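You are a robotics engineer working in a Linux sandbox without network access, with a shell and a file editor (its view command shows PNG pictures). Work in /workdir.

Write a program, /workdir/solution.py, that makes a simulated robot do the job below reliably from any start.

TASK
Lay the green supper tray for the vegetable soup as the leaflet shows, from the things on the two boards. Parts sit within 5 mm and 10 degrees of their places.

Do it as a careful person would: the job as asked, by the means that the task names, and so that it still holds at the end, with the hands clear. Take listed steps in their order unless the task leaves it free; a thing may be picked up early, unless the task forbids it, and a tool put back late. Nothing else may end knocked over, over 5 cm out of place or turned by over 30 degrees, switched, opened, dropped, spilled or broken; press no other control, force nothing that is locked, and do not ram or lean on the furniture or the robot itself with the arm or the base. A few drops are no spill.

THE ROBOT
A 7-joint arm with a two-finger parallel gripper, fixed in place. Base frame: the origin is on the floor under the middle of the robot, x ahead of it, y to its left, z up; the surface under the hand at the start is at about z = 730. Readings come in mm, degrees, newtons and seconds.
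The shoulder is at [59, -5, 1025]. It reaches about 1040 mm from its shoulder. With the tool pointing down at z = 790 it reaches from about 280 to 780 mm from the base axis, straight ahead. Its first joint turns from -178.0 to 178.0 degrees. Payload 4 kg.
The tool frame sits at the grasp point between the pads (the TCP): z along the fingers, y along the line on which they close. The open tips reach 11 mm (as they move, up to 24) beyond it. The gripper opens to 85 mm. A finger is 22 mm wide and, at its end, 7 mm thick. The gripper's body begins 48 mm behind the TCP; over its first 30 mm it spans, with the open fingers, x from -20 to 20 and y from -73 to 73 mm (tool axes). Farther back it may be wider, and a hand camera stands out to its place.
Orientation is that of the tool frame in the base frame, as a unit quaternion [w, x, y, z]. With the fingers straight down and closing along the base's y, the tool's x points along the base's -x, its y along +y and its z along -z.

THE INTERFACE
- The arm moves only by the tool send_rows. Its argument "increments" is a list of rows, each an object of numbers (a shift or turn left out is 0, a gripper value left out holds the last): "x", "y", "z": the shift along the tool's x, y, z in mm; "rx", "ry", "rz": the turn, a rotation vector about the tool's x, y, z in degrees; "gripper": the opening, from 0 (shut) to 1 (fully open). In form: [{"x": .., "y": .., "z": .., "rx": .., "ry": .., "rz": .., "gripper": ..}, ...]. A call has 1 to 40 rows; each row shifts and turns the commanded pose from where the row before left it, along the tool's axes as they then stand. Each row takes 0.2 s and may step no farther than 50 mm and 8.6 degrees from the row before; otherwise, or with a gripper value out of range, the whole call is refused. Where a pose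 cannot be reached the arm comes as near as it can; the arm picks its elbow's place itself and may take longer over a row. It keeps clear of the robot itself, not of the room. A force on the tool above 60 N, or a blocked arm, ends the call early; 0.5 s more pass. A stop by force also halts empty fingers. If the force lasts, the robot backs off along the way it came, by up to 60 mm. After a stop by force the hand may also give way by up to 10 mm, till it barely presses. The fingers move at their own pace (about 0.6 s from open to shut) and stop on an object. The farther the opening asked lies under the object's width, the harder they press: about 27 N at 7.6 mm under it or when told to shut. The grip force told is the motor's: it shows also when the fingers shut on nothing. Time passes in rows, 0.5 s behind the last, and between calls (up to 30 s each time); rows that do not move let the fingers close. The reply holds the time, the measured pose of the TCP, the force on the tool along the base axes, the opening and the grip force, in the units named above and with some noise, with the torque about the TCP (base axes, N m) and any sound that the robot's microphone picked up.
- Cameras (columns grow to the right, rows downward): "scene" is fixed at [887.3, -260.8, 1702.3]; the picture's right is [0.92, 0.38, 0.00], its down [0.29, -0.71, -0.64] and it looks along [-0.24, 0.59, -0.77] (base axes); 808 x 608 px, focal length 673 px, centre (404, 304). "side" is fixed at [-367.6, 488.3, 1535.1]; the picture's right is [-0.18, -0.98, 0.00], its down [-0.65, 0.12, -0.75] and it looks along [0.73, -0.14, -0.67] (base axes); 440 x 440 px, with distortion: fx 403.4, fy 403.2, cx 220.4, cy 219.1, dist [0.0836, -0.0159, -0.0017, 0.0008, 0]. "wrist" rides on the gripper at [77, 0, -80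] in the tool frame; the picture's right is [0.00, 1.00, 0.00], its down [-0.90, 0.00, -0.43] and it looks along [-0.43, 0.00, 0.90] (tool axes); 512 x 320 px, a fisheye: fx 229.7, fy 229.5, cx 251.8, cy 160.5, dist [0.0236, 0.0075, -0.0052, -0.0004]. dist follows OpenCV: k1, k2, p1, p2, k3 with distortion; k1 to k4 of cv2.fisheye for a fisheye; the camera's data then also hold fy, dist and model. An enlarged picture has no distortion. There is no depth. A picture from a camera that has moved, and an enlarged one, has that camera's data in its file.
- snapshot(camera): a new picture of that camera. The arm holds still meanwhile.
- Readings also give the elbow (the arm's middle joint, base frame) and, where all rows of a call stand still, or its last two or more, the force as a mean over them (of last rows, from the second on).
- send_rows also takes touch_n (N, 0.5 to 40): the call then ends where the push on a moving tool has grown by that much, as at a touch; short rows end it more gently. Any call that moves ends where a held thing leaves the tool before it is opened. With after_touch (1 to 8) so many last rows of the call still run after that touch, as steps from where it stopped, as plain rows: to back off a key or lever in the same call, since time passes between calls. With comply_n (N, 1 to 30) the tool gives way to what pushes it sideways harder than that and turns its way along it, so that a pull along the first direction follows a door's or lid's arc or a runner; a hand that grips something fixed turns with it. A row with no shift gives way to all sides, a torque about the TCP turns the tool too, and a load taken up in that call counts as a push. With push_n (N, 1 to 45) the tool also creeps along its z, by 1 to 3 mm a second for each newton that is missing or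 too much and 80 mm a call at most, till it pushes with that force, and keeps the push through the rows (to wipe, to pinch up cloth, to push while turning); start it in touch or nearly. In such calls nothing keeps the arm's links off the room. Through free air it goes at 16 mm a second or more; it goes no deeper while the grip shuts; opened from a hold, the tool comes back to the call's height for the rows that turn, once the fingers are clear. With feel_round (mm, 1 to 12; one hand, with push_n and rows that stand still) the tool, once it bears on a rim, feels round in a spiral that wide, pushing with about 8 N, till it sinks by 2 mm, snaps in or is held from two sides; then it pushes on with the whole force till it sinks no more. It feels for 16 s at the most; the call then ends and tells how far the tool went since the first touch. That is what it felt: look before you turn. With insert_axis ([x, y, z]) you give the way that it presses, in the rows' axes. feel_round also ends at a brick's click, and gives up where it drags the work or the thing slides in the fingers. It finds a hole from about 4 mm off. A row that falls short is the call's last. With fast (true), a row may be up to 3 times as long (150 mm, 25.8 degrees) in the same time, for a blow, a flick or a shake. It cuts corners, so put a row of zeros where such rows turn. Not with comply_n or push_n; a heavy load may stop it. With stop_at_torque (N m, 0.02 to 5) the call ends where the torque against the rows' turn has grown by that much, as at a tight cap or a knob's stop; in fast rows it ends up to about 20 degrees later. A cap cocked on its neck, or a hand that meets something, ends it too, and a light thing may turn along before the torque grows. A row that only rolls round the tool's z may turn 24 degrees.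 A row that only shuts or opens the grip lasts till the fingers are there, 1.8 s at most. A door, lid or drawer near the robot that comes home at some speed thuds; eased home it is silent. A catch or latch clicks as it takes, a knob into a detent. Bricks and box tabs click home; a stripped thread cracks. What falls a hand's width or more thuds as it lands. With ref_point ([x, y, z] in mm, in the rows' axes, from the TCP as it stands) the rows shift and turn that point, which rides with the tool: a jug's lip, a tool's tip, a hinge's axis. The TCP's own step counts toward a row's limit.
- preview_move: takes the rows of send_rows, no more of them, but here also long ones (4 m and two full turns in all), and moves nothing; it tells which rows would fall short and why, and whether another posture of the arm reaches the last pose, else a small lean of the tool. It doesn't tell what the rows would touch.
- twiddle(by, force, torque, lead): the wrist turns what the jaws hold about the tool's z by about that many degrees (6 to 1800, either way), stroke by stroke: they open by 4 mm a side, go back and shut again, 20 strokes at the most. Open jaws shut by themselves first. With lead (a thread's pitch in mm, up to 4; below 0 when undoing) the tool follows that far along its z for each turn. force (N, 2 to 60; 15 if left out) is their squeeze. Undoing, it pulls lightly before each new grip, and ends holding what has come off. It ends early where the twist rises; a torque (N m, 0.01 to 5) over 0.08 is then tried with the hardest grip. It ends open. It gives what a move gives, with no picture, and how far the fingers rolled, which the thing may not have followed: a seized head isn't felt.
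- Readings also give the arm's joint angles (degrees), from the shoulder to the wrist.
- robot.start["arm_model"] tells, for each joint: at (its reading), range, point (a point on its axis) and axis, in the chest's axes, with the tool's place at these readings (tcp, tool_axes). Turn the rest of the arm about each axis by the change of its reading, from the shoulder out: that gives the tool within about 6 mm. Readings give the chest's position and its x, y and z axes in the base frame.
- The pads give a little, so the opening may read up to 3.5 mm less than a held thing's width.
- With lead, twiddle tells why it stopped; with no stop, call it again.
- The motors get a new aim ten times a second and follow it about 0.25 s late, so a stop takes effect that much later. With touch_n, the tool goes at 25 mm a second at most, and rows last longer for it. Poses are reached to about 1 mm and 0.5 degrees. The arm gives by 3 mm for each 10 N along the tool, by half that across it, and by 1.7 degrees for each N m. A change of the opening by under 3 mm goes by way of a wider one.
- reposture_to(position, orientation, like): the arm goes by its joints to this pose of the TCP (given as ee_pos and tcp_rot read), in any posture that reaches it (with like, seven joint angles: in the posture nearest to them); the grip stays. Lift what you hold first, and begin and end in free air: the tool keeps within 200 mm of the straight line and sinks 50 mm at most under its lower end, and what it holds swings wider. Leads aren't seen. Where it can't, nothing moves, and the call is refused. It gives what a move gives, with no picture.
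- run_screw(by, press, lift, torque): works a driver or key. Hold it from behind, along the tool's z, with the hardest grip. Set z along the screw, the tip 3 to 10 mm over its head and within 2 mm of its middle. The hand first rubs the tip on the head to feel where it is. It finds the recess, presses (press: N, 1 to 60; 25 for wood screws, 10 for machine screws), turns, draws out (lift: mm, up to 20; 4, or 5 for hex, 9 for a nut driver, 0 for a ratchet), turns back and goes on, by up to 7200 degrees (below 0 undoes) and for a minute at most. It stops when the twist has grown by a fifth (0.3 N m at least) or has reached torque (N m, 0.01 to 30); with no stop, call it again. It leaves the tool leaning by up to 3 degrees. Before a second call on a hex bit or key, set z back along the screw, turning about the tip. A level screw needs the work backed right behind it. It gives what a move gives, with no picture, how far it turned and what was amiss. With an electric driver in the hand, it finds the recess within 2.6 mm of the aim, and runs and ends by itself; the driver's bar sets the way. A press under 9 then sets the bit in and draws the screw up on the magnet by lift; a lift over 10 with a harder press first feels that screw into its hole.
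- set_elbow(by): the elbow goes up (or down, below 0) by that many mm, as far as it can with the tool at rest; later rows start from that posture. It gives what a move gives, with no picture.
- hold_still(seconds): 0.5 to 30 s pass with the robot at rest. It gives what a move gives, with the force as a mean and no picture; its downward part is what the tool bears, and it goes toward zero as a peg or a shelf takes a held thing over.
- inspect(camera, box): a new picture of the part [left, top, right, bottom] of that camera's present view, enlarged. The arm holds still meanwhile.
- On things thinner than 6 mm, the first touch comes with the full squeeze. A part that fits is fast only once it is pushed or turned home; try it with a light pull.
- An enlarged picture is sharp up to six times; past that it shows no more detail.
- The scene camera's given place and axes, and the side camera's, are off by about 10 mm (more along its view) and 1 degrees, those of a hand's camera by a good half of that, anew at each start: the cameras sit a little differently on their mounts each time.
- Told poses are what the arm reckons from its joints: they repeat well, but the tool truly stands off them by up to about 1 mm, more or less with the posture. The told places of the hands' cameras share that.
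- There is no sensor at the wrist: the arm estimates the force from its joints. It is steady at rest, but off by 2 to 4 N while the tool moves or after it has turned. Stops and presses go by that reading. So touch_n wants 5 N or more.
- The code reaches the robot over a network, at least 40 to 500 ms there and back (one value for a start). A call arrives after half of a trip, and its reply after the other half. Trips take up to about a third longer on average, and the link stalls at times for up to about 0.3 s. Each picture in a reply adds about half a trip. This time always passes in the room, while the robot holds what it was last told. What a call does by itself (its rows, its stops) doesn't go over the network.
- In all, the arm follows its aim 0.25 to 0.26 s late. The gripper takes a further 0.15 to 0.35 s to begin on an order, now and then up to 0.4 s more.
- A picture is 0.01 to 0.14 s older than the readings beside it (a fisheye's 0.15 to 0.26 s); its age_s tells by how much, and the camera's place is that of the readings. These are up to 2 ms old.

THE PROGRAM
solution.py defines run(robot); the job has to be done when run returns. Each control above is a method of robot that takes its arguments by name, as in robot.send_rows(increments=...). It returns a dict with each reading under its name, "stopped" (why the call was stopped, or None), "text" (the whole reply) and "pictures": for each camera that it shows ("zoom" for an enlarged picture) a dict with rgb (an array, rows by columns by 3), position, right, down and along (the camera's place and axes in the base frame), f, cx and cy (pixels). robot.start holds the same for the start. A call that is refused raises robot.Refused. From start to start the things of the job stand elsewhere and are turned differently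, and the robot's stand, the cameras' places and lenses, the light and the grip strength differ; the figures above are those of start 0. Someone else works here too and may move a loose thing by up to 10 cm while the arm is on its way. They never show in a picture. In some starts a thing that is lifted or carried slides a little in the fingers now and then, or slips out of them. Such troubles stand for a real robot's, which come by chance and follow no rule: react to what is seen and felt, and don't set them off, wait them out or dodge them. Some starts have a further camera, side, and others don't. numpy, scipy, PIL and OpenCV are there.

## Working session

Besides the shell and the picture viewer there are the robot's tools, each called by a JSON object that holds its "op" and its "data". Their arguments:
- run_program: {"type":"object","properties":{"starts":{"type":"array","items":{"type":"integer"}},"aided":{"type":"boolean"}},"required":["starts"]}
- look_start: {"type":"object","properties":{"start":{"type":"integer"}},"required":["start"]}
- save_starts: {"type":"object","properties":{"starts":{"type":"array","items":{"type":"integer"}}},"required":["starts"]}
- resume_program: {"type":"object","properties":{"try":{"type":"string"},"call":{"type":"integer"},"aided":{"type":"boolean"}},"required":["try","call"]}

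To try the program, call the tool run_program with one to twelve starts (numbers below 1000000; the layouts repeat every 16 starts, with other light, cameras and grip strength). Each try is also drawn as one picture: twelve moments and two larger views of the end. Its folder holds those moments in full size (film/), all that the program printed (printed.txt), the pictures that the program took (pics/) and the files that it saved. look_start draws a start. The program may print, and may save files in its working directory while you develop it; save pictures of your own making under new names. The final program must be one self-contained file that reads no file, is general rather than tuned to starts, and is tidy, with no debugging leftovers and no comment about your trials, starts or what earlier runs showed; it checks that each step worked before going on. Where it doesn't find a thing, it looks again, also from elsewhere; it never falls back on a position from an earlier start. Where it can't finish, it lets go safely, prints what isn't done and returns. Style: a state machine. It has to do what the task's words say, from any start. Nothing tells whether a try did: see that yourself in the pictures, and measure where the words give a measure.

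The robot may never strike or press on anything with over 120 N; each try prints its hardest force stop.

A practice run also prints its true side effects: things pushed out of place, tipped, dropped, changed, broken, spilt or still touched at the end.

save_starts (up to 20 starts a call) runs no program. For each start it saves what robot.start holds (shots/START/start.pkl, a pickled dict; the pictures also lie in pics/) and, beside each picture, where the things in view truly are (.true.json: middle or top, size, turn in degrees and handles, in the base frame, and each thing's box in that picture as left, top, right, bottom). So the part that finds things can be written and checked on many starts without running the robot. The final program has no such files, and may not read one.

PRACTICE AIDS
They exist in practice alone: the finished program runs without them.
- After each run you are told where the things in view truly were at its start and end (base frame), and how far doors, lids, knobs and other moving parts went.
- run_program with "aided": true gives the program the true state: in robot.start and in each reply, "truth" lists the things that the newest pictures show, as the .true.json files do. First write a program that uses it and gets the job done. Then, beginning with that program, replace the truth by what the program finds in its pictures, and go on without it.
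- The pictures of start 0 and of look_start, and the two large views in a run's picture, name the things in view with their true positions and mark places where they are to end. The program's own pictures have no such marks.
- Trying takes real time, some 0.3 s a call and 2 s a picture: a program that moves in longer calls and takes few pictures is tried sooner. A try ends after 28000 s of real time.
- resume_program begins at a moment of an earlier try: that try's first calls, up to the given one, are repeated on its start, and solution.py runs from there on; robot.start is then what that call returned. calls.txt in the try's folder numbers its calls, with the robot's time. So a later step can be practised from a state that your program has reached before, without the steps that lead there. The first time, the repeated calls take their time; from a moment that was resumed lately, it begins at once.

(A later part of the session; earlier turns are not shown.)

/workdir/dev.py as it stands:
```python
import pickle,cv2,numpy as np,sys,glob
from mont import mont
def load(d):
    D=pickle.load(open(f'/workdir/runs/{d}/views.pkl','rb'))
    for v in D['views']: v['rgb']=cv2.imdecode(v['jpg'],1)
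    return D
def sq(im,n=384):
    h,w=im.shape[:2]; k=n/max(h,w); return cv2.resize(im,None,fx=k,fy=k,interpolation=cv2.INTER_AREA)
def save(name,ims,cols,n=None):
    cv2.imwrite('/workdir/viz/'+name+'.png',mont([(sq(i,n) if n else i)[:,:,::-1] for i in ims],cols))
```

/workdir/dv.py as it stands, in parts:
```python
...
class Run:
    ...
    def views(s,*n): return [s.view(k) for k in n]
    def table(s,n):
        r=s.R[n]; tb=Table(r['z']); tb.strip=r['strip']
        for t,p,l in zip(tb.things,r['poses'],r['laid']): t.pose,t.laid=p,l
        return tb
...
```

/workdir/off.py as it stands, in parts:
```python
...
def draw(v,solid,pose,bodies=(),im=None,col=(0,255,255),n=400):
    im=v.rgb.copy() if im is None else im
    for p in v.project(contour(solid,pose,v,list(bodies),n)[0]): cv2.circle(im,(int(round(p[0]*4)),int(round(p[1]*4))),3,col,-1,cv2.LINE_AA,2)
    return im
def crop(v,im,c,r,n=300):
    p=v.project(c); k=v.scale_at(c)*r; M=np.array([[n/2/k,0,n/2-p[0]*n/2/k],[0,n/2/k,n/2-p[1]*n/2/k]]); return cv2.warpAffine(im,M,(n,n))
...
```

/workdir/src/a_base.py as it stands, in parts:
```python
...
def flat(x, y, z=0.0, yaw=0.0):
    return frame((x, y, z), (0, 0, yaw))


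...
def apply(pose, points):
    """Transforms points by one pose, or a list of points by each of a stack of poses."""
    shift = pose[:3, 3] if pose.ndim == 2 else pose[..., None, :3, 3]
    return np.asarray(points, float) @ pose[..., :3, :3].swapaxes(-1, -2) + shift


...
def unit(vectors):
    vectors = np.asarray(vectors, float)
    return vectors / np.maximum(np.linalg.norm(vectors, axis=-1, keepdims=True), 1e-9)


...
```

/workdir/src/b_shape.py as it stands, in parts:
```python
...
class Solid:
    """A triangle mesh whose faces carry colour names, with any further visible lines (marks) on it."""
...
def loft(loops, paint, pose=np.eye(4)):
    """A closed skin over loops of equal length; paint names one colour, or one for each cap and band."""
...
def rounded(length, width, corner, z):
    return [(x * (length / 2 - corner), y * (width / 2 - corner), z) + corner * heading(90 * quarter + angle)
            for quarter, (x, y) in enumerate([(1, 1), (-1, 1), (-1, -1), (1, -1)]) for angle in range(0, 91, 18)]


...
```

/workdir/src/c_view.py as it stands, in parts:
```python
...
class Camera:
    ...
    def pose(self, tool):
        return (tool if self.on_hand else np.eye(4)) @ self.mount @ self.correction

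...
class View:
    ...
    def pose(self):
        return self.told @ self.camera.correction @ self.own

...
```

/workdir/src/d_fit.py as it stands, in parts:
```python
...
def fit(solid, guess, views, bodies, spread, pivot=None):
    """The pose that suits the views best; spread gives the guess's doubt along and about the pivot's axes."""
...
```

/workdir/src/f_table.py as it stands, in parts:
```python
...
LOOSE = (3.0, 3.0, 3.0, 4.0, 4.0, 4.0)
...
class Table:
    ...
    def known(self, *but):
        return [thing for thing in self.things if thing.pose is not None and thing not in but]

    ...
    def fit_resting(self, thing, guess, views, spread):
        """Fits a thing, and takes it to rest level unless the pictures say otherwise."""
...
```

```bash
cd /workdir && cat dv.py; cat ev2.py; cat ev3.py | head -60
```

```text
from off import *
np.set_printoptions(precision=1,suppress=True,linewidth=200)
class Run:
    def __init__(s,d):
        s.d=glob.glob(f'/workdir/runs/{d}')[0]; s.R=[]
        with open(s.d+'/views.pkl','rb') as f:
            while True:
                try: s.R.append(pickle.load(f))
                except EOFError: break
        s.start=pickle.load(open(s.d+'/start.pkl','rb')); s.arm=Arm(FakeRobot(s.start)); s.cams={n:Camera(n,p,s.arm.tool) for n,p in s.start['pictures'].items()}
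        for r in s.R: s.cams[r['cam']].correction=r['corr']; s.cams[r['cam']].white=r['white']
    def view(s,n):
        r=dict(s.R[n]); r['rgb']=np.ascontiguousarray(cv2.imdecode(r['jpg'],1)[:,:,::-1]); a=s.arm; a.tool,a.gap,a.elbow=r['tool'],r['gap'],r['elbow']; a.aim=a.tool; c=s.cams[r['cam']]
        v=View(r,c,r['tool'],a.bodies(c)); v.n=n; return v
    def views(s,*n): return [s.view(k) for k in n]
    def table(s,n):
        r=s.R[n]; tb=Table(r['z']); tb.strip=r['strip']
        for t,p,l in zip(tb.things,r['poses'],r['laid']): t.pose,t.laid=p,l
        return tb
    def show(s,ns,cols=4,size=400,which=None,name='t'):
        ims=[]
        for n in ns:
            v=s.view(n); tb=s.table(n); im=v.rgb.copy(); k=s.R[n]['part']
            for t in [tb.things[i] for i in (which if which is not None else [k] if k else [])]: im=draw(v,t.solid,t.pose,im=im,n=150)
            cv2.putText(im,f"{n} {s.R[n]['state']}",(5,25),0,.8,(255,255,0),2); ims.append(im)
        save(name,ims,cols,size)
# track every part in inspect/verify/review view groups against the truth
from hold_eval import *
out=collections.defaultdict(list)
for d in sys.argv[1:]:
    r=Run(d)
    for ns in groups(r,('inspect','verify','review')):
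        R=r.R[ns[0]]; V=r.views(*ns); tb=r.table(ns[0]); p=tb.things[R['part']]
        ch=[p]
        if R['state']=='verify':
            while ch[0].support: ch.insert(0,ch[0].support)
        if R['state']=='review': ch=[tb.tray]+tb.parts
        for t in ch:
            tc=true_c(r,ns,t,t.centre)
            if tc is None or np.linalg.norm(tc-t.centre)>15: continue
            s=tb.fit_resting(t,t.pose,V,LOOSE); e=apply(s.pose,t.solid.centre)-tc-(0,0,tb.z-730)
            out[t.name,bool(tb.riders(t))].append(np.r_[e,tilt_of(s.pose),s.merit])
            if abs(e).max()>3.6 or tilt_of(s.pose)>3 or s.merit<.3: print(d,ns,R['state'],t.name,len(tb.riders(t)),e,round(tilt_of(s.pose),1),round(s.merit,2))
for k,v in out.items():
    v=np.array(v); print(k,len(v),'mean',v[:,:4].mean(0),'std',v[:,:4].std(0),'merit',np.percentile(v[:,4]*100,[0,5,50]))
from hold_eval import *
out=collections.defaultdict(list)
for d in sys.argv[1:]:
    r=Run(d)
    for ns in groups(r,('verify','align')):
        R=r.R[ns[0]]; V=r.views(*ns); tb=r.table(ns[0]); p=tb.things[R['part']]
        if R['state']=='align' and p.support is not tb.tray: continue
        e=[]
        for t in (tb.tray,p):
            tc=true_c(r,ns,t,t.centre)
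            if tc is None: break
            s=tb.fit_resting(t,t.pose,V,LOOSE) if R['state']=='verify' or t is tb.tray else Sighting(t.pose)
            e.append((apply(s.pose,t.solid.centre)-tc)@tb.strip[:3,:3])
        if len(e)==2 and abs(e[1]).max()<8: out[d,R['state']].append(np.r_[e[0][:2],e[1][:2],(e[0]-e[1])[:2]])
for k,v in out.items(): v=np.array(v); print(k,len(v),'tray',v.mean(0)[:2],'part',v.mean(0)[2:4],'diff',v.mean(0)[4:],'std',v.std(0)[4:])
```

```bash
cd /workdir && cat hold_eval.py | head -30; cat off.py | head -30; cat > bias2.py <<'EOF'
from dv import *
np.set_printoptions(precision=2,suppress=True,linewidth=200)
T={}
for line in open('ends.txt').read().strip().split('\n'):
    c=[list(map(float,f.split())) for f in line.split('|')]; T[int(c[0][0])]=c[1:]
IDX={'tray':0,'cruet block':1,'saucer':6,'bowl':7,'toast rack':8,'spoon':12}
rows=collections.defaultdict(list); per=[]
for s,c in T.items():
    r=Run(f'0[12][90]_start{s}'); ns=[n for n,R in enumerate(r.R) if R['state']=='review']; V=r.views(*ns); tb=r.table(ns[-1]); Rm=flat(0,0,0,c[0][2])[:3,:3]
    for t in tb.things:
        if t.name not in IDX: continue
        f=tb.fit_resting(t,t.pose,V,LOOSE); e=np.r_[apply(f.pose,t.solid.centre)[:2]-c[IDX[t.name]][:2],0]@Rm; rows[t.name].append(e[:2])
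        t.pose=f.pose
        for v in V:
            g=tb.fit(t,f.pose,[v],(1.5,1.5,.01,.01,.01,1)); d=unit(t.centre-v.eye); d=d/-d[2]
            if g.seen>.3: per.append((t.name,v.camera.name,*(d@Rm)[:2],*((apply(g.pose,t.solid.centre)-t.centre)@Rm)[:2]))
for k,v in rows.items(): print(k,np.mean(v,0),np.std(v,0),'minus tray',np.mean(np.array(v)-rows['tray'],0),np.std(np.array(v)-rows['tray'],0))
for k in IDX:
    for cam in ('wrist','scene','side'):
        a=np.array([p[2:] for p in per if p[:2]==(k,cam)])
        if len(a)>3: print(k,cam,len(a),'dir',a[:,:2].mean(0),'shift',a[:,2:].mean(0),'slope',[np.polyfit(a[:,i],a[:,2+i],1).round(2) for i in (0,1)] if cam=='wrist' else '')
EOF
time python3 bias2.py
```

```text
from dv import *
NAMES = {'tray': 'green supper tray', 'saucer': 'yellow saucer', 'bowl': 'yellow bowl', 'spoon': 'yellow spoon', 'toast': 'toast half'}
def groups(r,states):
    n=0
    while n<len(r.R):
        m=n+1
        while m<len(r.R) and r.R[m]['cam']!='wrist' and r.R[m]['state']==r.R[n]['state']: m+=1
        if r.R[n]['state'] in states: yield list(range(n,m))
        n=m
def true_c(r,ns,t,c):
    L=[u for n in ns for u in (r.R[n]['truth'] or []) if u['name']==NAMES.get(t.name,t.name) and 'centre' in u]
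    return np.array(min(L,key=lambda u:np.linalg.norm(u['centre']-c))['centre']) if L else None
WID={'cruet block':54,'salt pot':31,'pepper pot':31,'olive oil cruet':36,'almond oil cruet':36,'saucer':4,'bowl':4,'toast rack':53,'toast':11,'spoon':14}
def cases(runs):
    for d in runs:
        r=Run(d); nominal=None; old=d<'014'
        for ns in groups(r,('lift','align','approach')):
            R=r.R[ns[0]]
            if R['state']=='approach': nominal=None; continue
            if nominal is None: nominal=R['held']
            tb=r.table(ns[0]); p=tb.things[R['part']]
            if old and p.name=='saucer': continue
            tool=R['tool']; tc=true_c(r,ns,p,apply(tool@nominal,p.solid.centre))
            if tc is not None: yield d,ns,R['state'],r.views(*ns),tb,p,tool,nominal,tc
if __name__=='__main__':
    spreads=eval(sys.argv[1]); out=collections.defaultdict(list)
    for d,ns,st,V,tb,p,tool,nom,tc in cases(sys.argv[2:]):
        pads=tool@frame((0,0,tip_reach(WID[p.name])-8)); row=[np.r_[(apply(tool@nom,p.solid.centre)-tc)@tool[:3,:3],0,0]]
        for sp in spreads:
            s=tb.fit(p,tool@nom,V,sp,pads); h=p.nearest_turn(inverse(tool)@s.pose,nom)
# offline access to survey datasets
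from dev import *
import os,time,types,tr as TR
for f in sorted(glob.glob('/workdir/src/[a-i]_*.py')):
    if '0.py' not in f: exec(compile(open(f).read(),f,'exec'))
class FakeRobot:
    def __init__(s,start): s.start=start
def survey(s,recal=False):
    d=os.path.basename(glob.glob(f'/workdir/runs/0[01]?_start{s}')[0]); D=load(d); arm=Arm(FakeRobot(D['start']))
    cams={n:Camera(n,p,arm.tool) for n,p in D['start']['pictures'].items()}; V=[]
    for v in D['views']:
        arm.tool,arm.gap,arm.elbow=v['tool'],v['gap'],v['elbow']; c=cams[v['cam']]; V.append(View(v,c,v['tool'],arm.bodies(c)))
    T=TR.truth(s%16); f=f'/workdir/runs/{d}/cal.pkl'
    if recal or not os.path.exists(f):
        t=time.time(); z,sc=calibrate(V,np.array(T['green supper tray']['centre']),730.)
        print(s,len(V),'z',round(z,2),'scatter',round(sc,2),'wrist',np.round(np.r_[cams['wrist'].correction[:3,3],rotation_of(cams['wrist'].correction)],1),round(time.time()-t,1),flush=True)
        pickle.dump(dict(z=z,cams={k:c.correction for k,c in cams.items()},own=[v.own for v in V]),open(f,'wb'))
    C=pickle.load(open(f,'rb'))
    for k in cams: cams[k].correction=C['cams'][k]
    for v,o in zip(V,C['own']): v.own=o
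    for c in cams.values(): c.white=cloth_white([v.rgb for v in V if v.camera is c])
    return V,T,C['z'],arm
def draw(v,solid,pose,bodies=(),im=None,col=(0,255,255),n=400):
    im=v.rgb.copy() if im is None else im
    for p in v.project(contour(solid,pose,v,list(bodies),n)[0]): cv2.circle(im,(int(round(p[0]*4)),int(round(p[1]*4))),3,col,-1,cv2.LINE_AA,2)
    return im
def crop(v,im,c,r,n=300):
    p=v.project(c); k=v.scale_at(c)*r; M=np.array([[n/2/k,0,n/2-p[0]*n/2/k],[0,n/2/k,n/2-p[1]*n/2/k]]); return cv2.warpAffine(im,M,(n,n))
if __name__=='__main__':
    for s in range(16,32): survey(s,True)
tray [-0.65  0.49] [0.9 0.8] minus tray [0. 0.] [0. 0.]
cruet block [-0.16  0.07] [0.88 0.83] minus tray [ 0.49 -0.42] [0.73 0.56]
saucer [ 0.19 -0.09] [0.7 0.8] minus tray [ 0.84 -0.58] [0.71 0.52]
bowl [-0.04 -0.11] [0.82 0.83] minus tray [ 0.61 -0.6 ] [0.71 0.51]
toast rack [-0.23  0.04] [0.83 0.8 ] minus tray [ 0.42 -0.45] [0.72 0.85]
spoon [-0.34 -0.71] [0.75 0.86] minus tray [ 0.31 -1.19] [0.61 0.45]
tray wrist 48 dir [-0.12 -0.05] shift [-0.01  0.05] slope [array([-0.75, -0.09]), array([-0.3 ,  0.03])]
tray scene 48 dir [-0.2   0.51] shift [-0.04 -0.05] slope 
tray side 48 dir [-0.62  0.46] shift [-0.04  0.19] slope 
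cruet block wrist 48 dir [-0.12  0.17] shift [-0.03  0.01] slope [array([-1.05, -0.16]), array([-2.16,  0.38])]
cruet block scene 48 dir [-0.2  0.6] shift [-0.05 -0.1 ] slope 
cruet block side 48 dir [-0.62  0.54] shift [-0.14 -0.12] slope 
saucer scene 47 dir [-0.29  0.48] shift [-0.31 -0.17] slope 
saucer side 48 dir [-0.7   0.43] shift [-0.06 -0.33] slope 
bowl wrist 48 dir [-0.42 -0.16] shift [0.04 0.08] slope [array([-0.57, -0.2 ]), array([-1.38, -0.15])]
bowl scene 48 dir [-0.3   0.49] shift [-0.07 -0.32] slope 
bowl side 48 dir [-0.72  0.44] shift [ 0.13 -0.24] slope 
toast rack wrist 24 dir [ 0.27 -0.07] shift [-0.06 -0.4 ] slope [array([-0.17, -0.02]), array([ 2.27, -0.25])]
toast rack scene 6 dir [-0.85  0.18] shift [-0.14 -0.08] slope 
toast rack side 21 dir [-0.75  0.3 ] shift [-0.03 -0.4 ] slope 
spoon wrist 48 dir [-0.08 -0.18] shift [0.   0.06] slope [array([-0.41, -0.03]), array([-1.55, -0.22])]
spoon scene 48 dir [-0.19  0.47] shift [ 0.01 -0.2 ] slope 
spoon side 48 dir [-0.61  0.43] shift [-0.3  -0.21] slope 
real	0m34.040s
user	0m50.676s
sys	0m0.680s
```

```bash
cd /workdir && grep -h "=> survey" runs/019*/log.txt runs/020*/log.txt | cut -c1-80; cat > trayfit.py <<'EOF'
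from dv import *
np.set_printoptions(precision=2,suppress=True,linewidth=200)
T={}
for line in open('ends.txt').read().strip().split('\n'):
    c=[list(map(float,f.split())) for f in line.split('|')]; T[int(c[0][0])]=c[1:]
# residual of each tray ring, by side (far / near / left / right as seen along the view)
acc=collections.defaultdict(list); ims=[]
for s,c in list(T.items())[4:12]:
    r=Run(f'0[12][90]_start{s}'); ns=[n for n,R in enumerate(r.R) if R['state'] in('review',) ]; V=r.views(*ns); tb=r.table(ns[-1])
    t=tb.tray; t.pose=tb.fit_resting(t,t.pose,V,LOOSE).pose
    if s in (52,55):
        for v in V[:3]+V[3:4]:
            im=draw(v,t.solid,t.pose,[(o.solid,o.pose) for o in tb.known(t)],n=500)
            for p in ((-150,-95),(150,95)): ims.append(crop(v,im,apply(t.pose,(*p,10)),32,300))
save('t',ims,4,300)
EOF
python3 trayfit.py
```

```text
  => survey CHOOSE cpu 31.8 z 728.6  
  => survey CHOOSE cpu 28.8 z 729.6  
  => survey CHOOSE cpu 26.4 z 730.2  
  => survey CHOOSE cpu 30.4 z 731.0  
  => survey CHOOSE cpu 29.5 z 730.1  
  => survey CHOOSE cpu 27.3 z 730.3  
  => survey CHOOSE cpu 23.5 z 730.1  
  => survey CHOOSE cpu 22.7 z 730.4  
  => survey CHOOSE cpu 22.2 z 730.2  
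  => survey CHOOSE cpu 23.1 z 731.8  
  => survey CHOOSE cpu 24.9 z 730.5  
  => survey CHOOSE cpu 24.7 z 730.0  
  => survey CHOOSE cpu 23.3 z 729.8  
  => survey CHOOSE cpu 24.5 z 729.3  
  => survey CHOOSE cpu 26.4 z 730.2  
  => survey CHOOSE cpu 21.7 z 730.5  
```

View /workdir/viz/t.png

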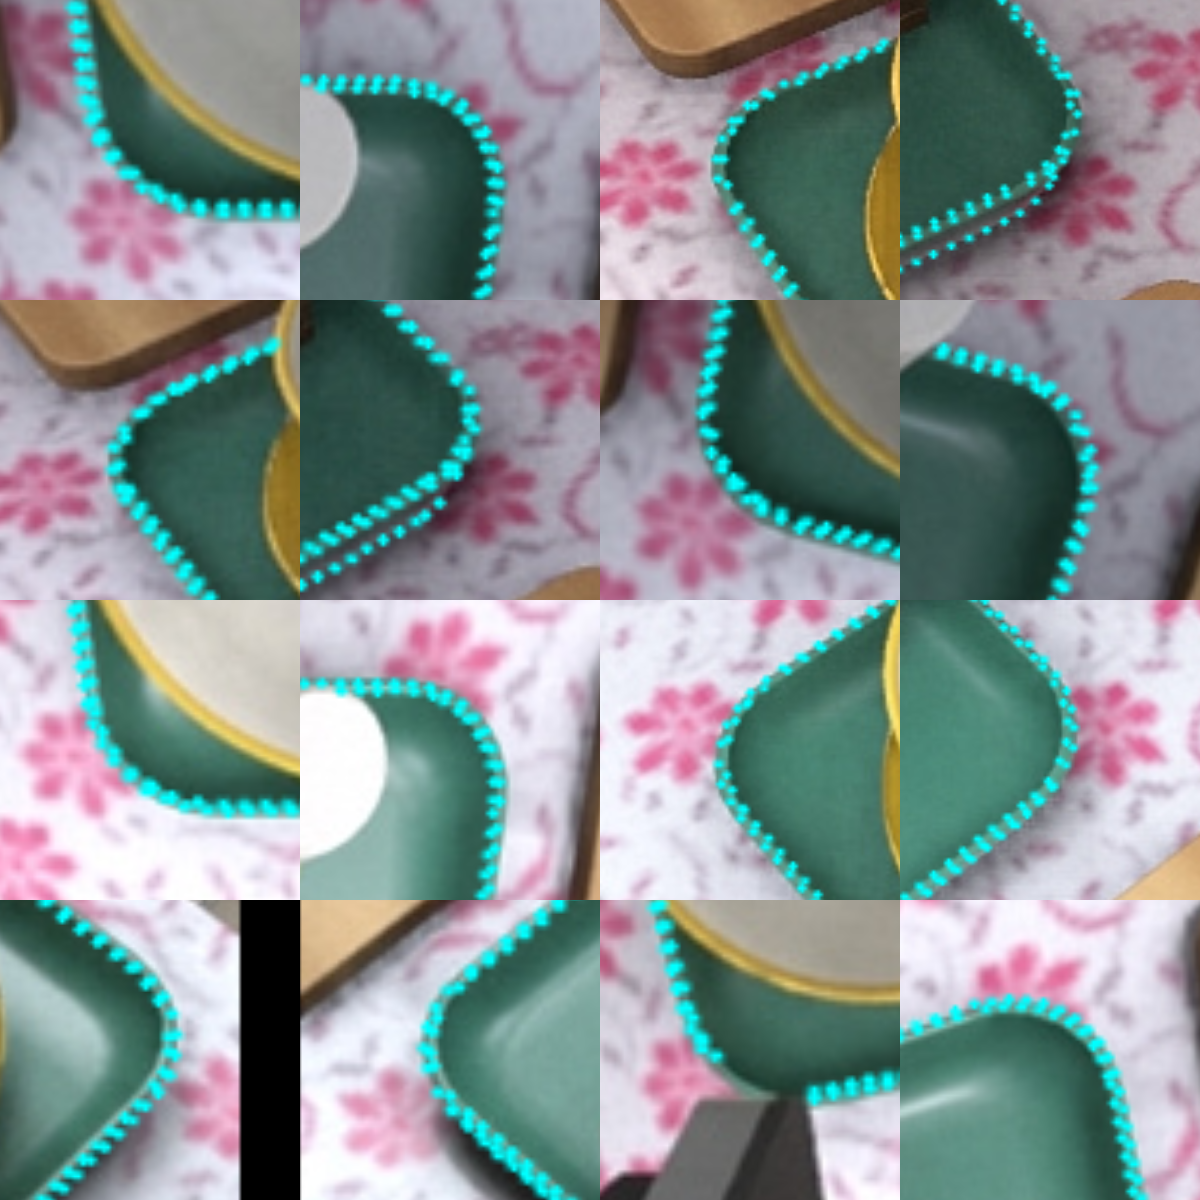

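```bash
cd /workdir && cat > trayfit2.py <<'EOF'
from dv import *
np.set_printoptions(precision=2,suppress=True,linewidth=200)
T={}
for line in open('ends.txt').read().strip().split('\n'):
    c=[list(map(float,f.split())) for f in line.split('|')]; T[int(c[0][0])]=c[1:]
IDX={'cruet block':1,'saucer':6,'bowl':7,'toast rack':8}
def tray(L,W,C,prof): return Solid(loft([rounded(L-2*i,W-2*i,C-i,z) for i,z in prof],"tray"))
base=[(5,8),(8,4.8),(12,3.4)]
VAR={'now':tray(319.4,213.6,24.3,[(5,0),(0,15),(1.5,15.4)]+base),
 'big16':tray(320,215,25,[(5,0),(0,15.5),(2,16)]+base),
 'big15':tray(320,215,25,[(5,0),(0,14.6),(2,15)]+base),
 'big14':tray(320,215,25,[(5,0),(0,13.6),(2,14)]+base),
 'big15_foot9':tray(320,215,25,[(9,0),(0,14.6),(2,15)]+base),
 'big15_foot2':tray(320,215,25,[(2,0),(0,14.6),(2,15)]+base),
 'now16':tray(319.4,213.6,24.3,[(5,0),(0,16),(1.5,16.4)]+base),
 'nowfoot9':tray(319.4,213.6,24.3,[(9,0),(0,15),(1.5,15.4)]+base),
}
res=collections.defaultdict(list)
for s,c in T.items():
    r=Run(f'0[12][90]_start{s}'); ns=[n for n,R in enumerate(r.R) if R['state']=='review']; V=r.views(*ns); tb=r.table(ns[-1]); Rm=flat(0,0,0,c[0][2])[:3,:3]
    ref=np.mean([np.r_[apply(tb.fit_resting(t,t.pose,V,LOOSE).pose,t.solid.centre)[:2]-c[IDX[t.name]][:2],0]@Rm for t in tb.things if t.name in IDX],0)
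    G=[[v for v in V if v.camera.on_hand],V[:3],V]
    for k,sol in VAR.items():
        tb.tray.solid=sol; row=[]
        for g in G:
            f=tb.fit_resting(tb.tray,tb.tray.pose,g,LOOSE); row+=[*(np.r_[f.pose[:2,3]-c[0][:2],0]@Rm-ref)[:2],f.support]
        res[k].append(row)
for k,v in res.items(): print(f'{k:12}',np.mean(v,0),np.std(v,0)[[0,1,3,4,6,7]])
EOF
time python3 trayfit2.py
```

```text
now          [-0.41  0.59  0.53 -0.73  0.49  0.5  -0.58  0.52  0.52] [0.43 0.56 0.67 0.52 0.66 0.51]
big16        [-0.34  0.22  0.49 -0.58  0.2   0.46 -0.43  0.41  0.51] [0.48 0.58 0.61 0.67 0.46 0.66]
big15        [-0.28  0.26  0.51 -0.72  0.25  0.49 -0.46  0.37  0.52] [0.47 0.57 0.69 0.52 0.5  0.53]
big14        [-0.23  0.32  0.52 -0.81  0.4   0.51 -0.55  0.4   0.54] [0.47 0.58 0.67 0.52 0.64 0.52]
big15_foot9  [-0.28  0.26  0.51 -0.87  0.19  0.53 -0.58  0.3   0.56] [0.47 0.57 0.77 0.49 0.74 0.49]
big15_foot2  [-0.28  0.26  0.51 -0.71  0.25  0.46 -0.55  0.32  0.48] [0.47 0.57 0.57 0.51 0.62 0.5 ]
now16        [-0.38  0.63  0.52 -0.64  0.48  0.48 -0.47  0.58  0.51] [0.48 0.55 0.58 0.52 0.44 0.5 ]
nowfoot9     [-0.41  0.59  0.53 -0.89  0.31  0.52 -0.73  0.35  0.54] [0.43 0.56 0.76 0.53 0.78 0.53]
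real	1m10.080s
user	1m47.397s
sys	0m0.960s
```

```bash
cd /workdir && ls runs/020_start56 runs/020_start56/film; python3 -c "
import json
for t in json.load(open('shots/0/pics/000_scene.true.json'))['things']: print({k:t[k] for k in t if k in ('name','size')}, [k for k in t if k not in ('name','centre','size','yaw','tilt','foot_top_z','box')])
print(json.load(open('shots/0/pics/000_scene.true.json')).keys())"
```

```text
runs/020_start56:
calls.txt
film
film.png
log.txt
pics
printed.txt
solution.py
start.pkl
views.pkl

runs/020_start56/film:
00_0s.png
01_29s.png
02_80s.png
03_99s.png
04_128s.png
05_168s.png
06_212s.png
07_268s.png
08_332s.png
09_391s.png
10_488s.png
11_576s.png
{'name': 'green supper tray', 'size': [320.0, 215.0, 16.0]} []
{'name': 'cruet block', 'size': [200.0, 54.0, 26.0]} []
{'name': 'olive oil cruet', 'size': [36.0, 36.0, 116.0]} []
{'name': 'salt pot', 'size': [31.0, 31.0, 61.0]} []
{'name': 'pepper pot', 'size': [31.0, 31.0, 61.0]} []
{'name': 'almond oil cruet', 'size': [36.0, 36.0, 116.0]} []
{'name': 'yellow saucer', 'size': [122.0, 122.0, 20.0]} []
{'name': 'yellow bowl', 'size': [104.0, 104.0, 54.0]} []
{'name': 'toast rack', 'size': [54.0, 90.0, 31.0]} []
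{'name': 'toast half', 'size': [96.0, 11.0, 58.0]} []
{'name': 'toast half', 'size': [96.0, 11.0, 58.0]} []
{'name': 'toast half', 'size': [96.0, 11.0, 58.0]} []
{'name': 'yellow spoon', 'size': [125.0, 32.0, 38.0]} ['handles']
{'name': 'beech board', 'size': [280.0, 215.0, 25.0]} []
dict_keys(['time_s', 'things'])
```

View /workdir/runs/020_start60/film.png

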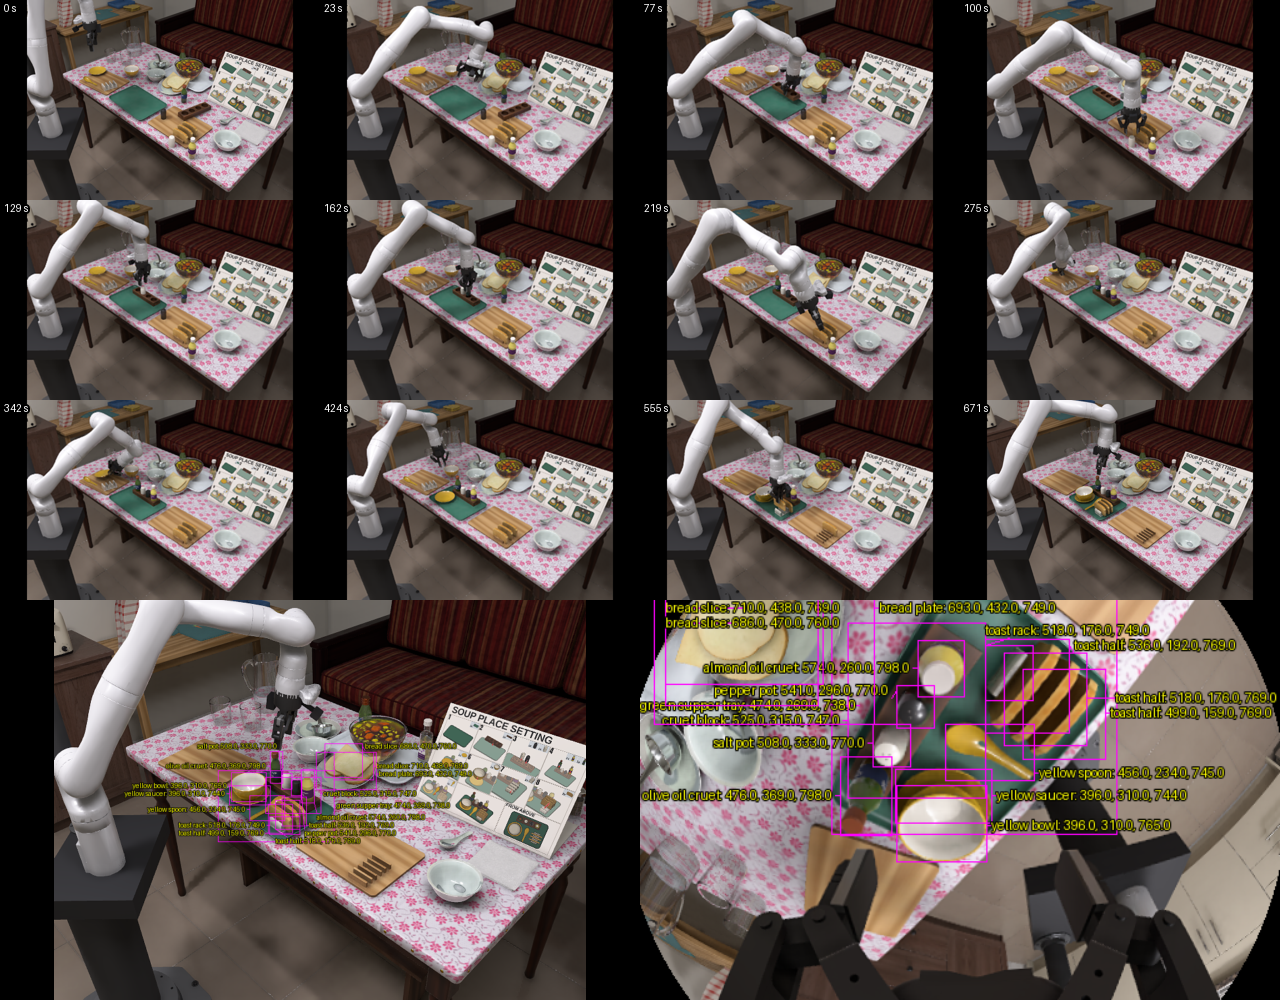

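View /workdir/viz/leaf.png

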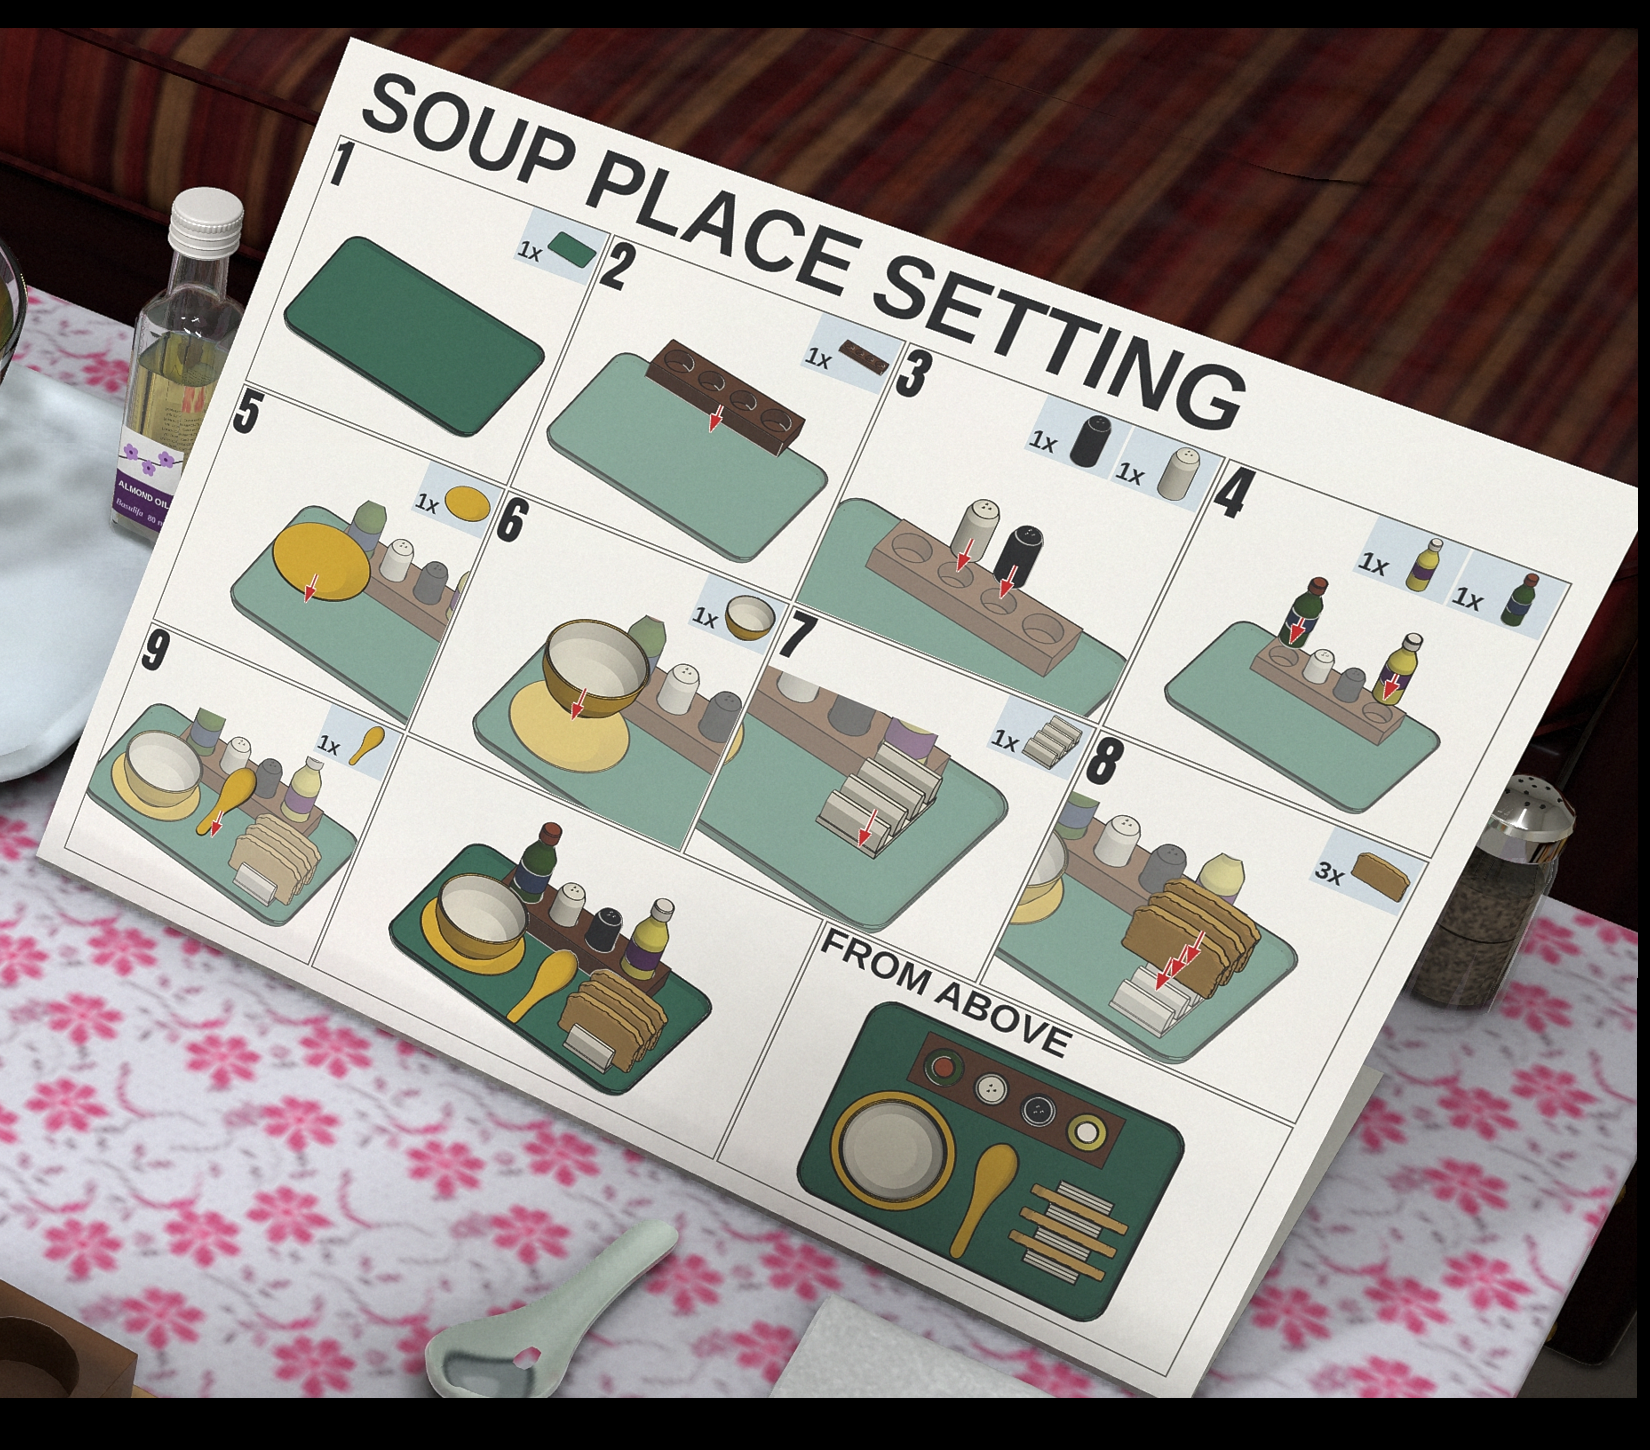

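```bash
cd /workdir && sed -n '455,580p' runs/020_start60/log.txt | grep -v "      fit\|    pic" | cut -c1-250; echo; sed -n '630,690p' runs/020_start48/log.txt | grep -v "      fit\|    pic" | cut -c1-250
```

```text
  => inspect APPROACH cpu 0.8 cost 1.3 lean 46 strain 0.1 at [-468.8   41.8    9. ] tilt 0 grip [ 50.3 -18.3  13.2] 
APPROACH saucer t261.9
    f 8 t265.7 z 192 err [ 0.1 -0.5  0. ] [-0.2 -0.1  0.2] F [0.7, -1.7, 0.2] gap 11.6 j [-19 -64  32  25]   
    f 6 t267.6 z 62 err [-0.5 -0.2 -0.2] [ 0.2  0.1 -0.1] F [-0.7, -1.5, 0.4] gap 11.6 j [-28 -92  19  66]   
  => approach GRASP cpu 0.2  
GRASP saucer t267.6
    f 1 t269.1 z 62 err [-0.6  0.4  0.4] [ 0.3  0.1 -0.1] F [-0.4, -0.2, 0.9] gap 11.6 j [-28 -92  19  65]   
    f 7 t271.2 z 40 err [-0.  -0.8  0.3] [ 0.3  0.1 -0.1] F [0.1, -1.8, -0.6] gap 11.6 j [-28 -99  18  71] {'touch_n': 8}  
    f 2 t272.9 z 40 err [ 0.1 -0.   0.7] [-0.  -0.1  0. ] F [1.4, 0.5, -0.4] gap 4.1 j [-28 -97  18  70]   
  => grasp LIFT cpu 0.0  
LIFT saucer t272.9
    f 4 t274.4 z 66 err [ 0.1  0.3 -0.2] [-0.4 -0.   0. ] F [0.8, 1.2, -0.7] gap 3.2 j [-28 -89  17  59]   
  => lift CARRY cpu 0.2 hold change [0.1 2.2 1.1] [-1.1  0.  -0. ] support  
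CARRY saucer t274.4
    f 22 t278.1 z 97 err [-154.7  210.5    0.6] [-8.6  3.3  2.5] F [-1.5, 0.9, 0.7] gap 0.0 j [-23 -70  35  57]  stopped in row 10: the held thing left the tool; the commanded pose is 
  => carry PUT_BACK cpu 0.1  
LOST saucer t278.1
    f 3 t279.4 z 137 err [-1.3  1.3  0.1] [-0.1  0.  -0.1] F [0.7, 1.3, -0.5] gap 0.0 j [-22 -67  38  49]   
  => lost SEARCH cpu 0.0  
SEARCH saucer t279.4
    f 23 t284.7 z 242 err [-0.6  0.3  0.1] [-0.  -0.1 -0.2] F [-0.7, -1.2, 1.6] gap 85.2 j [-21  24  59  68]   
    f 21 t290.6 z 232 err [-0.3  0.2 -0.5] [ 0.3 -0.1  0. ] F [-0.2, -0.4, 0.2] gap 85.2 j [  0 -22  38 -11]   
    f 6 t292.9 z 247 err [-0.6  0.   0. ] [ 0.  -0.1 -0. ] F [1.5, -2.1, 2.0] gap 85.2 j [ 15  -3  92 -41]   
      search saucer sup 0.70 fill 0.86 seen 5.0 [-404.9   27.1   18. ] tilt 0
  => search CHOOSE cpu 0.8  
CHOOSE saucer t292.9
  => choose INSPECT cpu 0.0  
INSPECT saucer t292.9
    f 8 t296.5 z 185 err [-1.2  0.2 -0.3] [ 0.   0.  -0.2] F [1.2, -1.8, 1.6] gap 85.2 j [ -4 -33  76  -7]   
    f 1 t297.4 z 176 err [-0.8  0.4 -0.8] [-0.1  0.  -0.1] F [1.1, -1.3, 1.8] gap 85.2 j [ -2 -34  76  -6]   
  => inspect APPROACH cpu 0.9 cost 1.8 lean 46 strain 0.0 at [-404.6   27.5    9.1] tilt 0 grip [52.7  9.3 13.2] 
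APPROACH saucer t297.4
    f 7 t301.0 z 192 err [-0.   0.5  0.4] [-0.3  0.   0.2] F [1.1, -2.4, 0.1] gap 11.6 j [-14 -37  72  26]   
    f 6 t302.9 z 61 err [-0.2  0.4 -1.3] [0.2 0.1 0. ] F [0.2, -0.4, -0.7] gap 11.6 j [-13 -38  61  37]   
  => approach GRASP cpu 0.2  
GRASP saucer t302.9
    f 1 t304.3 z 61 err [ 0.1 -0.  -0.7] [0.2 0.3 0.1] F [1.5, -1.3, 0.5] gap 11.6 j [-13 -38  61  37]   
    f 7 t306.4 z 39 err [ 0.1  0.5 -0.4] [0.2 0.1 0.1] F [-0.3, 1.2, 0.0] gap 11.6 j [-14 -39  58  38] {'touch_n': 8}  
    f 2 t307.9 z 40 err [0.4 0.5 0.7] [ 0.1 -0.2 -0.1] F [-4.1, 0.7, 2.9] gap 5.3 j [-14 -39  58  37]   
  => grasp LIFT cpu 0.0  
LIFT saucer t307.9
    f 4 t309.5 z 66 err [ 0.5 -0.4 -0.2] [-0.3 -0.1  0.1] F [-1.1, 0.2, 0.7] gap 4.1 j [-14 -39  60  35]   
  => lift CARRY cpu 0.2 hold change [-0.4  1.9  1.1] [-1.2  0.  -0. ] support  
CARRY saucer t309.5
    f 19 t312.7 z 102 err [-124.4  216.1    5.5] [ -9.5 -15.4 -10.9] F [0.0, -0.9, -1.9] gap 0.0 j [-16 -41  60  41]  stopped in row 8: the held thing left the tool; the commanded pose is  
  => carry PUT_BACK cpu 0.1  
LOST saucer t312.7
    f 3 t314.0 z 143 err [-2.4  1.6  0.5] [ 0.1 -0.2 -0.2] F [-1.5, 0.7, 0.4] gap 0.0 j [-16 -40  64  37]   
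  => lost SEARCH cpu 0.0  
SEARCH saucer t314.0
    f 15 t317.7 z 233 err [-1.2  0.4  0.1] [-0.1 -0.2 -0.5] F [-1.7, 0.5, -0.4] gap 85.2 j [-23 -10  37  69]   
    f 13 t322.1 z 235 err [-0.8  1.   0.3] [ 0.2 -0.  -0.2] F [-1.5, 1.5, 2.1] gap 85.2 j [ -3 -21  66   5]   
    f 9 t325.1 z 222 err [-1.9  0.7 -0.1] [-0.1  0.   0.1] F [-2.3, 1.3, 1.1] gap 85.2 j [ 35  -2  93 -65]   
      search saucer sup 0.69 fill 0.87 seen 5.0 [-385.1   30.6   18.2] tilt 0
  => search CHOOSE cpu 0.6  
CHOOSE saucer t325.1
  => choose INSPECT cpu 0.0  
INSPECT saucer t325.1
    f 11 t329.0 z 186 err [-1.   1.2  0.6] [ 0.   0.2 -0.4] F [-0.3, 2.2, 1.8] gap 85.2 j [  5 -38  80  -2]   
    f 1 t330.1 z 177 err [-1.2  0.2  0.2] [-0.1 -0.  -0.2] F [-0.8, 1.8, 0.9] gap 85.2 j [  5 -38  80  -2]   
  => inspect APPROACH cpu 0.8 cost 1.8 lean 46 strain 0.0 at [-384.7   31.1    9. ] tilt 0 grip [50.3 18.3 13.2] 
APPROACH saucer t330.1
    f 7 t333.6 z 192 err [-0.2  0.7 -0.1] [-0.   0.1  0. ] F [0.5, 0.6, -1.5] gap 11.6 j [ -6 -40  79  31]   
    f 6 t335.5 z 62 err [-0.7  0.1  0.1] [ 0.2 -0.1  0. ] F [-1.9, 0.5, 1.1] gap 11.6 j [ -6 -42  69  40]   
  => approach GRASP cpu 0.2  
GRASP saucer t335.5

GRASP toast rack t390.4
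    f 1 t392.1 z 77 err [-0.1  0.4 -0.6] [ 0. -0.  0.] F [-3.0, 1.0, 0.9] gap 68.4 j [-20  18  49  46]   
    f 9 t394.8 z 36 err [-0.5 -0.3  0.3] [ 0. -0.  0.] F [-0.1, -0.7, 0.0] gap 68.4 j [-18  20  44  44] {'touch_n': 8}  
    f 2 t397.1 z 36 err [-0.2 -0.2  0.6] [ 0. -0.  0.] F [0.4, -1.1, -0.3] gap 52.0 j [-18  20  44  44]   
  => grasp LIFT cpu 0.0  
LIFT toast rack t397.1
    f 4 t398.8 z 63 err [0.1 0.3 0.6] [ 0. -0.  0.] F [0.1, -0.1, -3.3] gap 52.0 j [-19  19  47  45]   
  => lift CARRY cpu 0.2 hold change [ 0.3 -0.2  0.8] [ 0.1 -0.2  0.1] support  
CARRY toast rack t398.8
    f 20 t402.8 z 114 err [-192.3  207.8   53.4] [  0.1  -0.7 -71.8] F [1.7, -0.5, 0.1] gap 0.0 j [-18  15  58  43]  stopped in row 7: the held thing left the tool; the commanded pose is  
  => carry PUT_BACK cpu 0.0  
LOST toast rack t402.8
    f 3 t404.2 z 153 err [-4.1  0.8 -0.8] [ 0.1  0.4 -0.3] F [1.4, -0.7, -0.3] gap 0.0 j [-19  14  63  44]   
  => lost SEARCH cpu 0.0  
SEARCH toast rack t404.2
    f 8 t406.7 z 241 err [-2.9  0.3 -0.7] [-0.  -0.  -0.1] F [-1.7, -0.1, -1.6] gap 85.2 j [-28  28  60  69]   
    f 21 t413.4 z 231 err [-1.9  0.6 -0.9] [ 0.2 -0.2  0.2] F [3.5, -0.6, -1.4] gap 85.2 j [ -9 -18  40 -11]   
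    f 6 t416.4 z 243 err [-1.6  0.7  0.1] [ 0.2  0.2 -0. ] F [2.4, 0.8, -1.5] gap 85.2 j [ 21   0  84 -58]   
      search toast rack sup 0.57 fill 0.85 seen 5.0 [-250.4  -75.5   24.3] tilt 0
  => search CHOOSE cpu 0.9  
CHOOSE toast rack t416.4
  => choose INSPECT cpu 0.0  
INSPECT toast rack t416.4
    f 19 t422.7 z 216 err [-1.  -0.1  0.1] [-0.4  0.2 -0.3] F [-1.0, 0.1, -0.2] gap 85.2 j [-14   8  68  57]   
  => inspect APPROACH cpu 1.1 cost 1.2 lean 0 strain 0.0 at [-250.5  -75.4    9. ] tilt 0 grip [ -0.  -25.5   6. ] 
APPROACH toast rack t422.7
    f 5 t427.2 z 162 err [-0.7 -0.2  0.2] [ 0.1  0.  -0.3] F [0.4, 0.0, -0.5] gap 68.4 j [-13   9  60  57]   
    f 4 t429.0 z 78 err [-0.7  0.1 -0.3] [ 0.1  0.  -0.4] F [0.3, 0.5, -0.1] gap 68.4 j [-12  12  49  56]   
  => approach GRASP cpu 0.2  
GRASP toast rack t429.0
    f 1 t430.8 z 78 err [-0.6  0.   0.2] [0.1 0.1 0.2] F [0.1, -0.1, -0.6] gap 68.4 j [-12  12  49  55]   
    f 9 t433.4 z 35 err [-0.5 -0.6 -1. ] [0.1 0.1 0.2] F [-1.1, -0.8, -0.3] gap 68.4 j [-11  13  43  54] {'touch_n': 8}  
    f 2 t435.6 z 35 err [-0.4  0.3 -0.1] [ 0.3 -0.   0.1] F [-1.2, -0.9, 0.1] gap 52.0 j [-12  13  44  54]   
  => grasp LIFT cpu 0.0  
LIFT toast rack t435.6
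```

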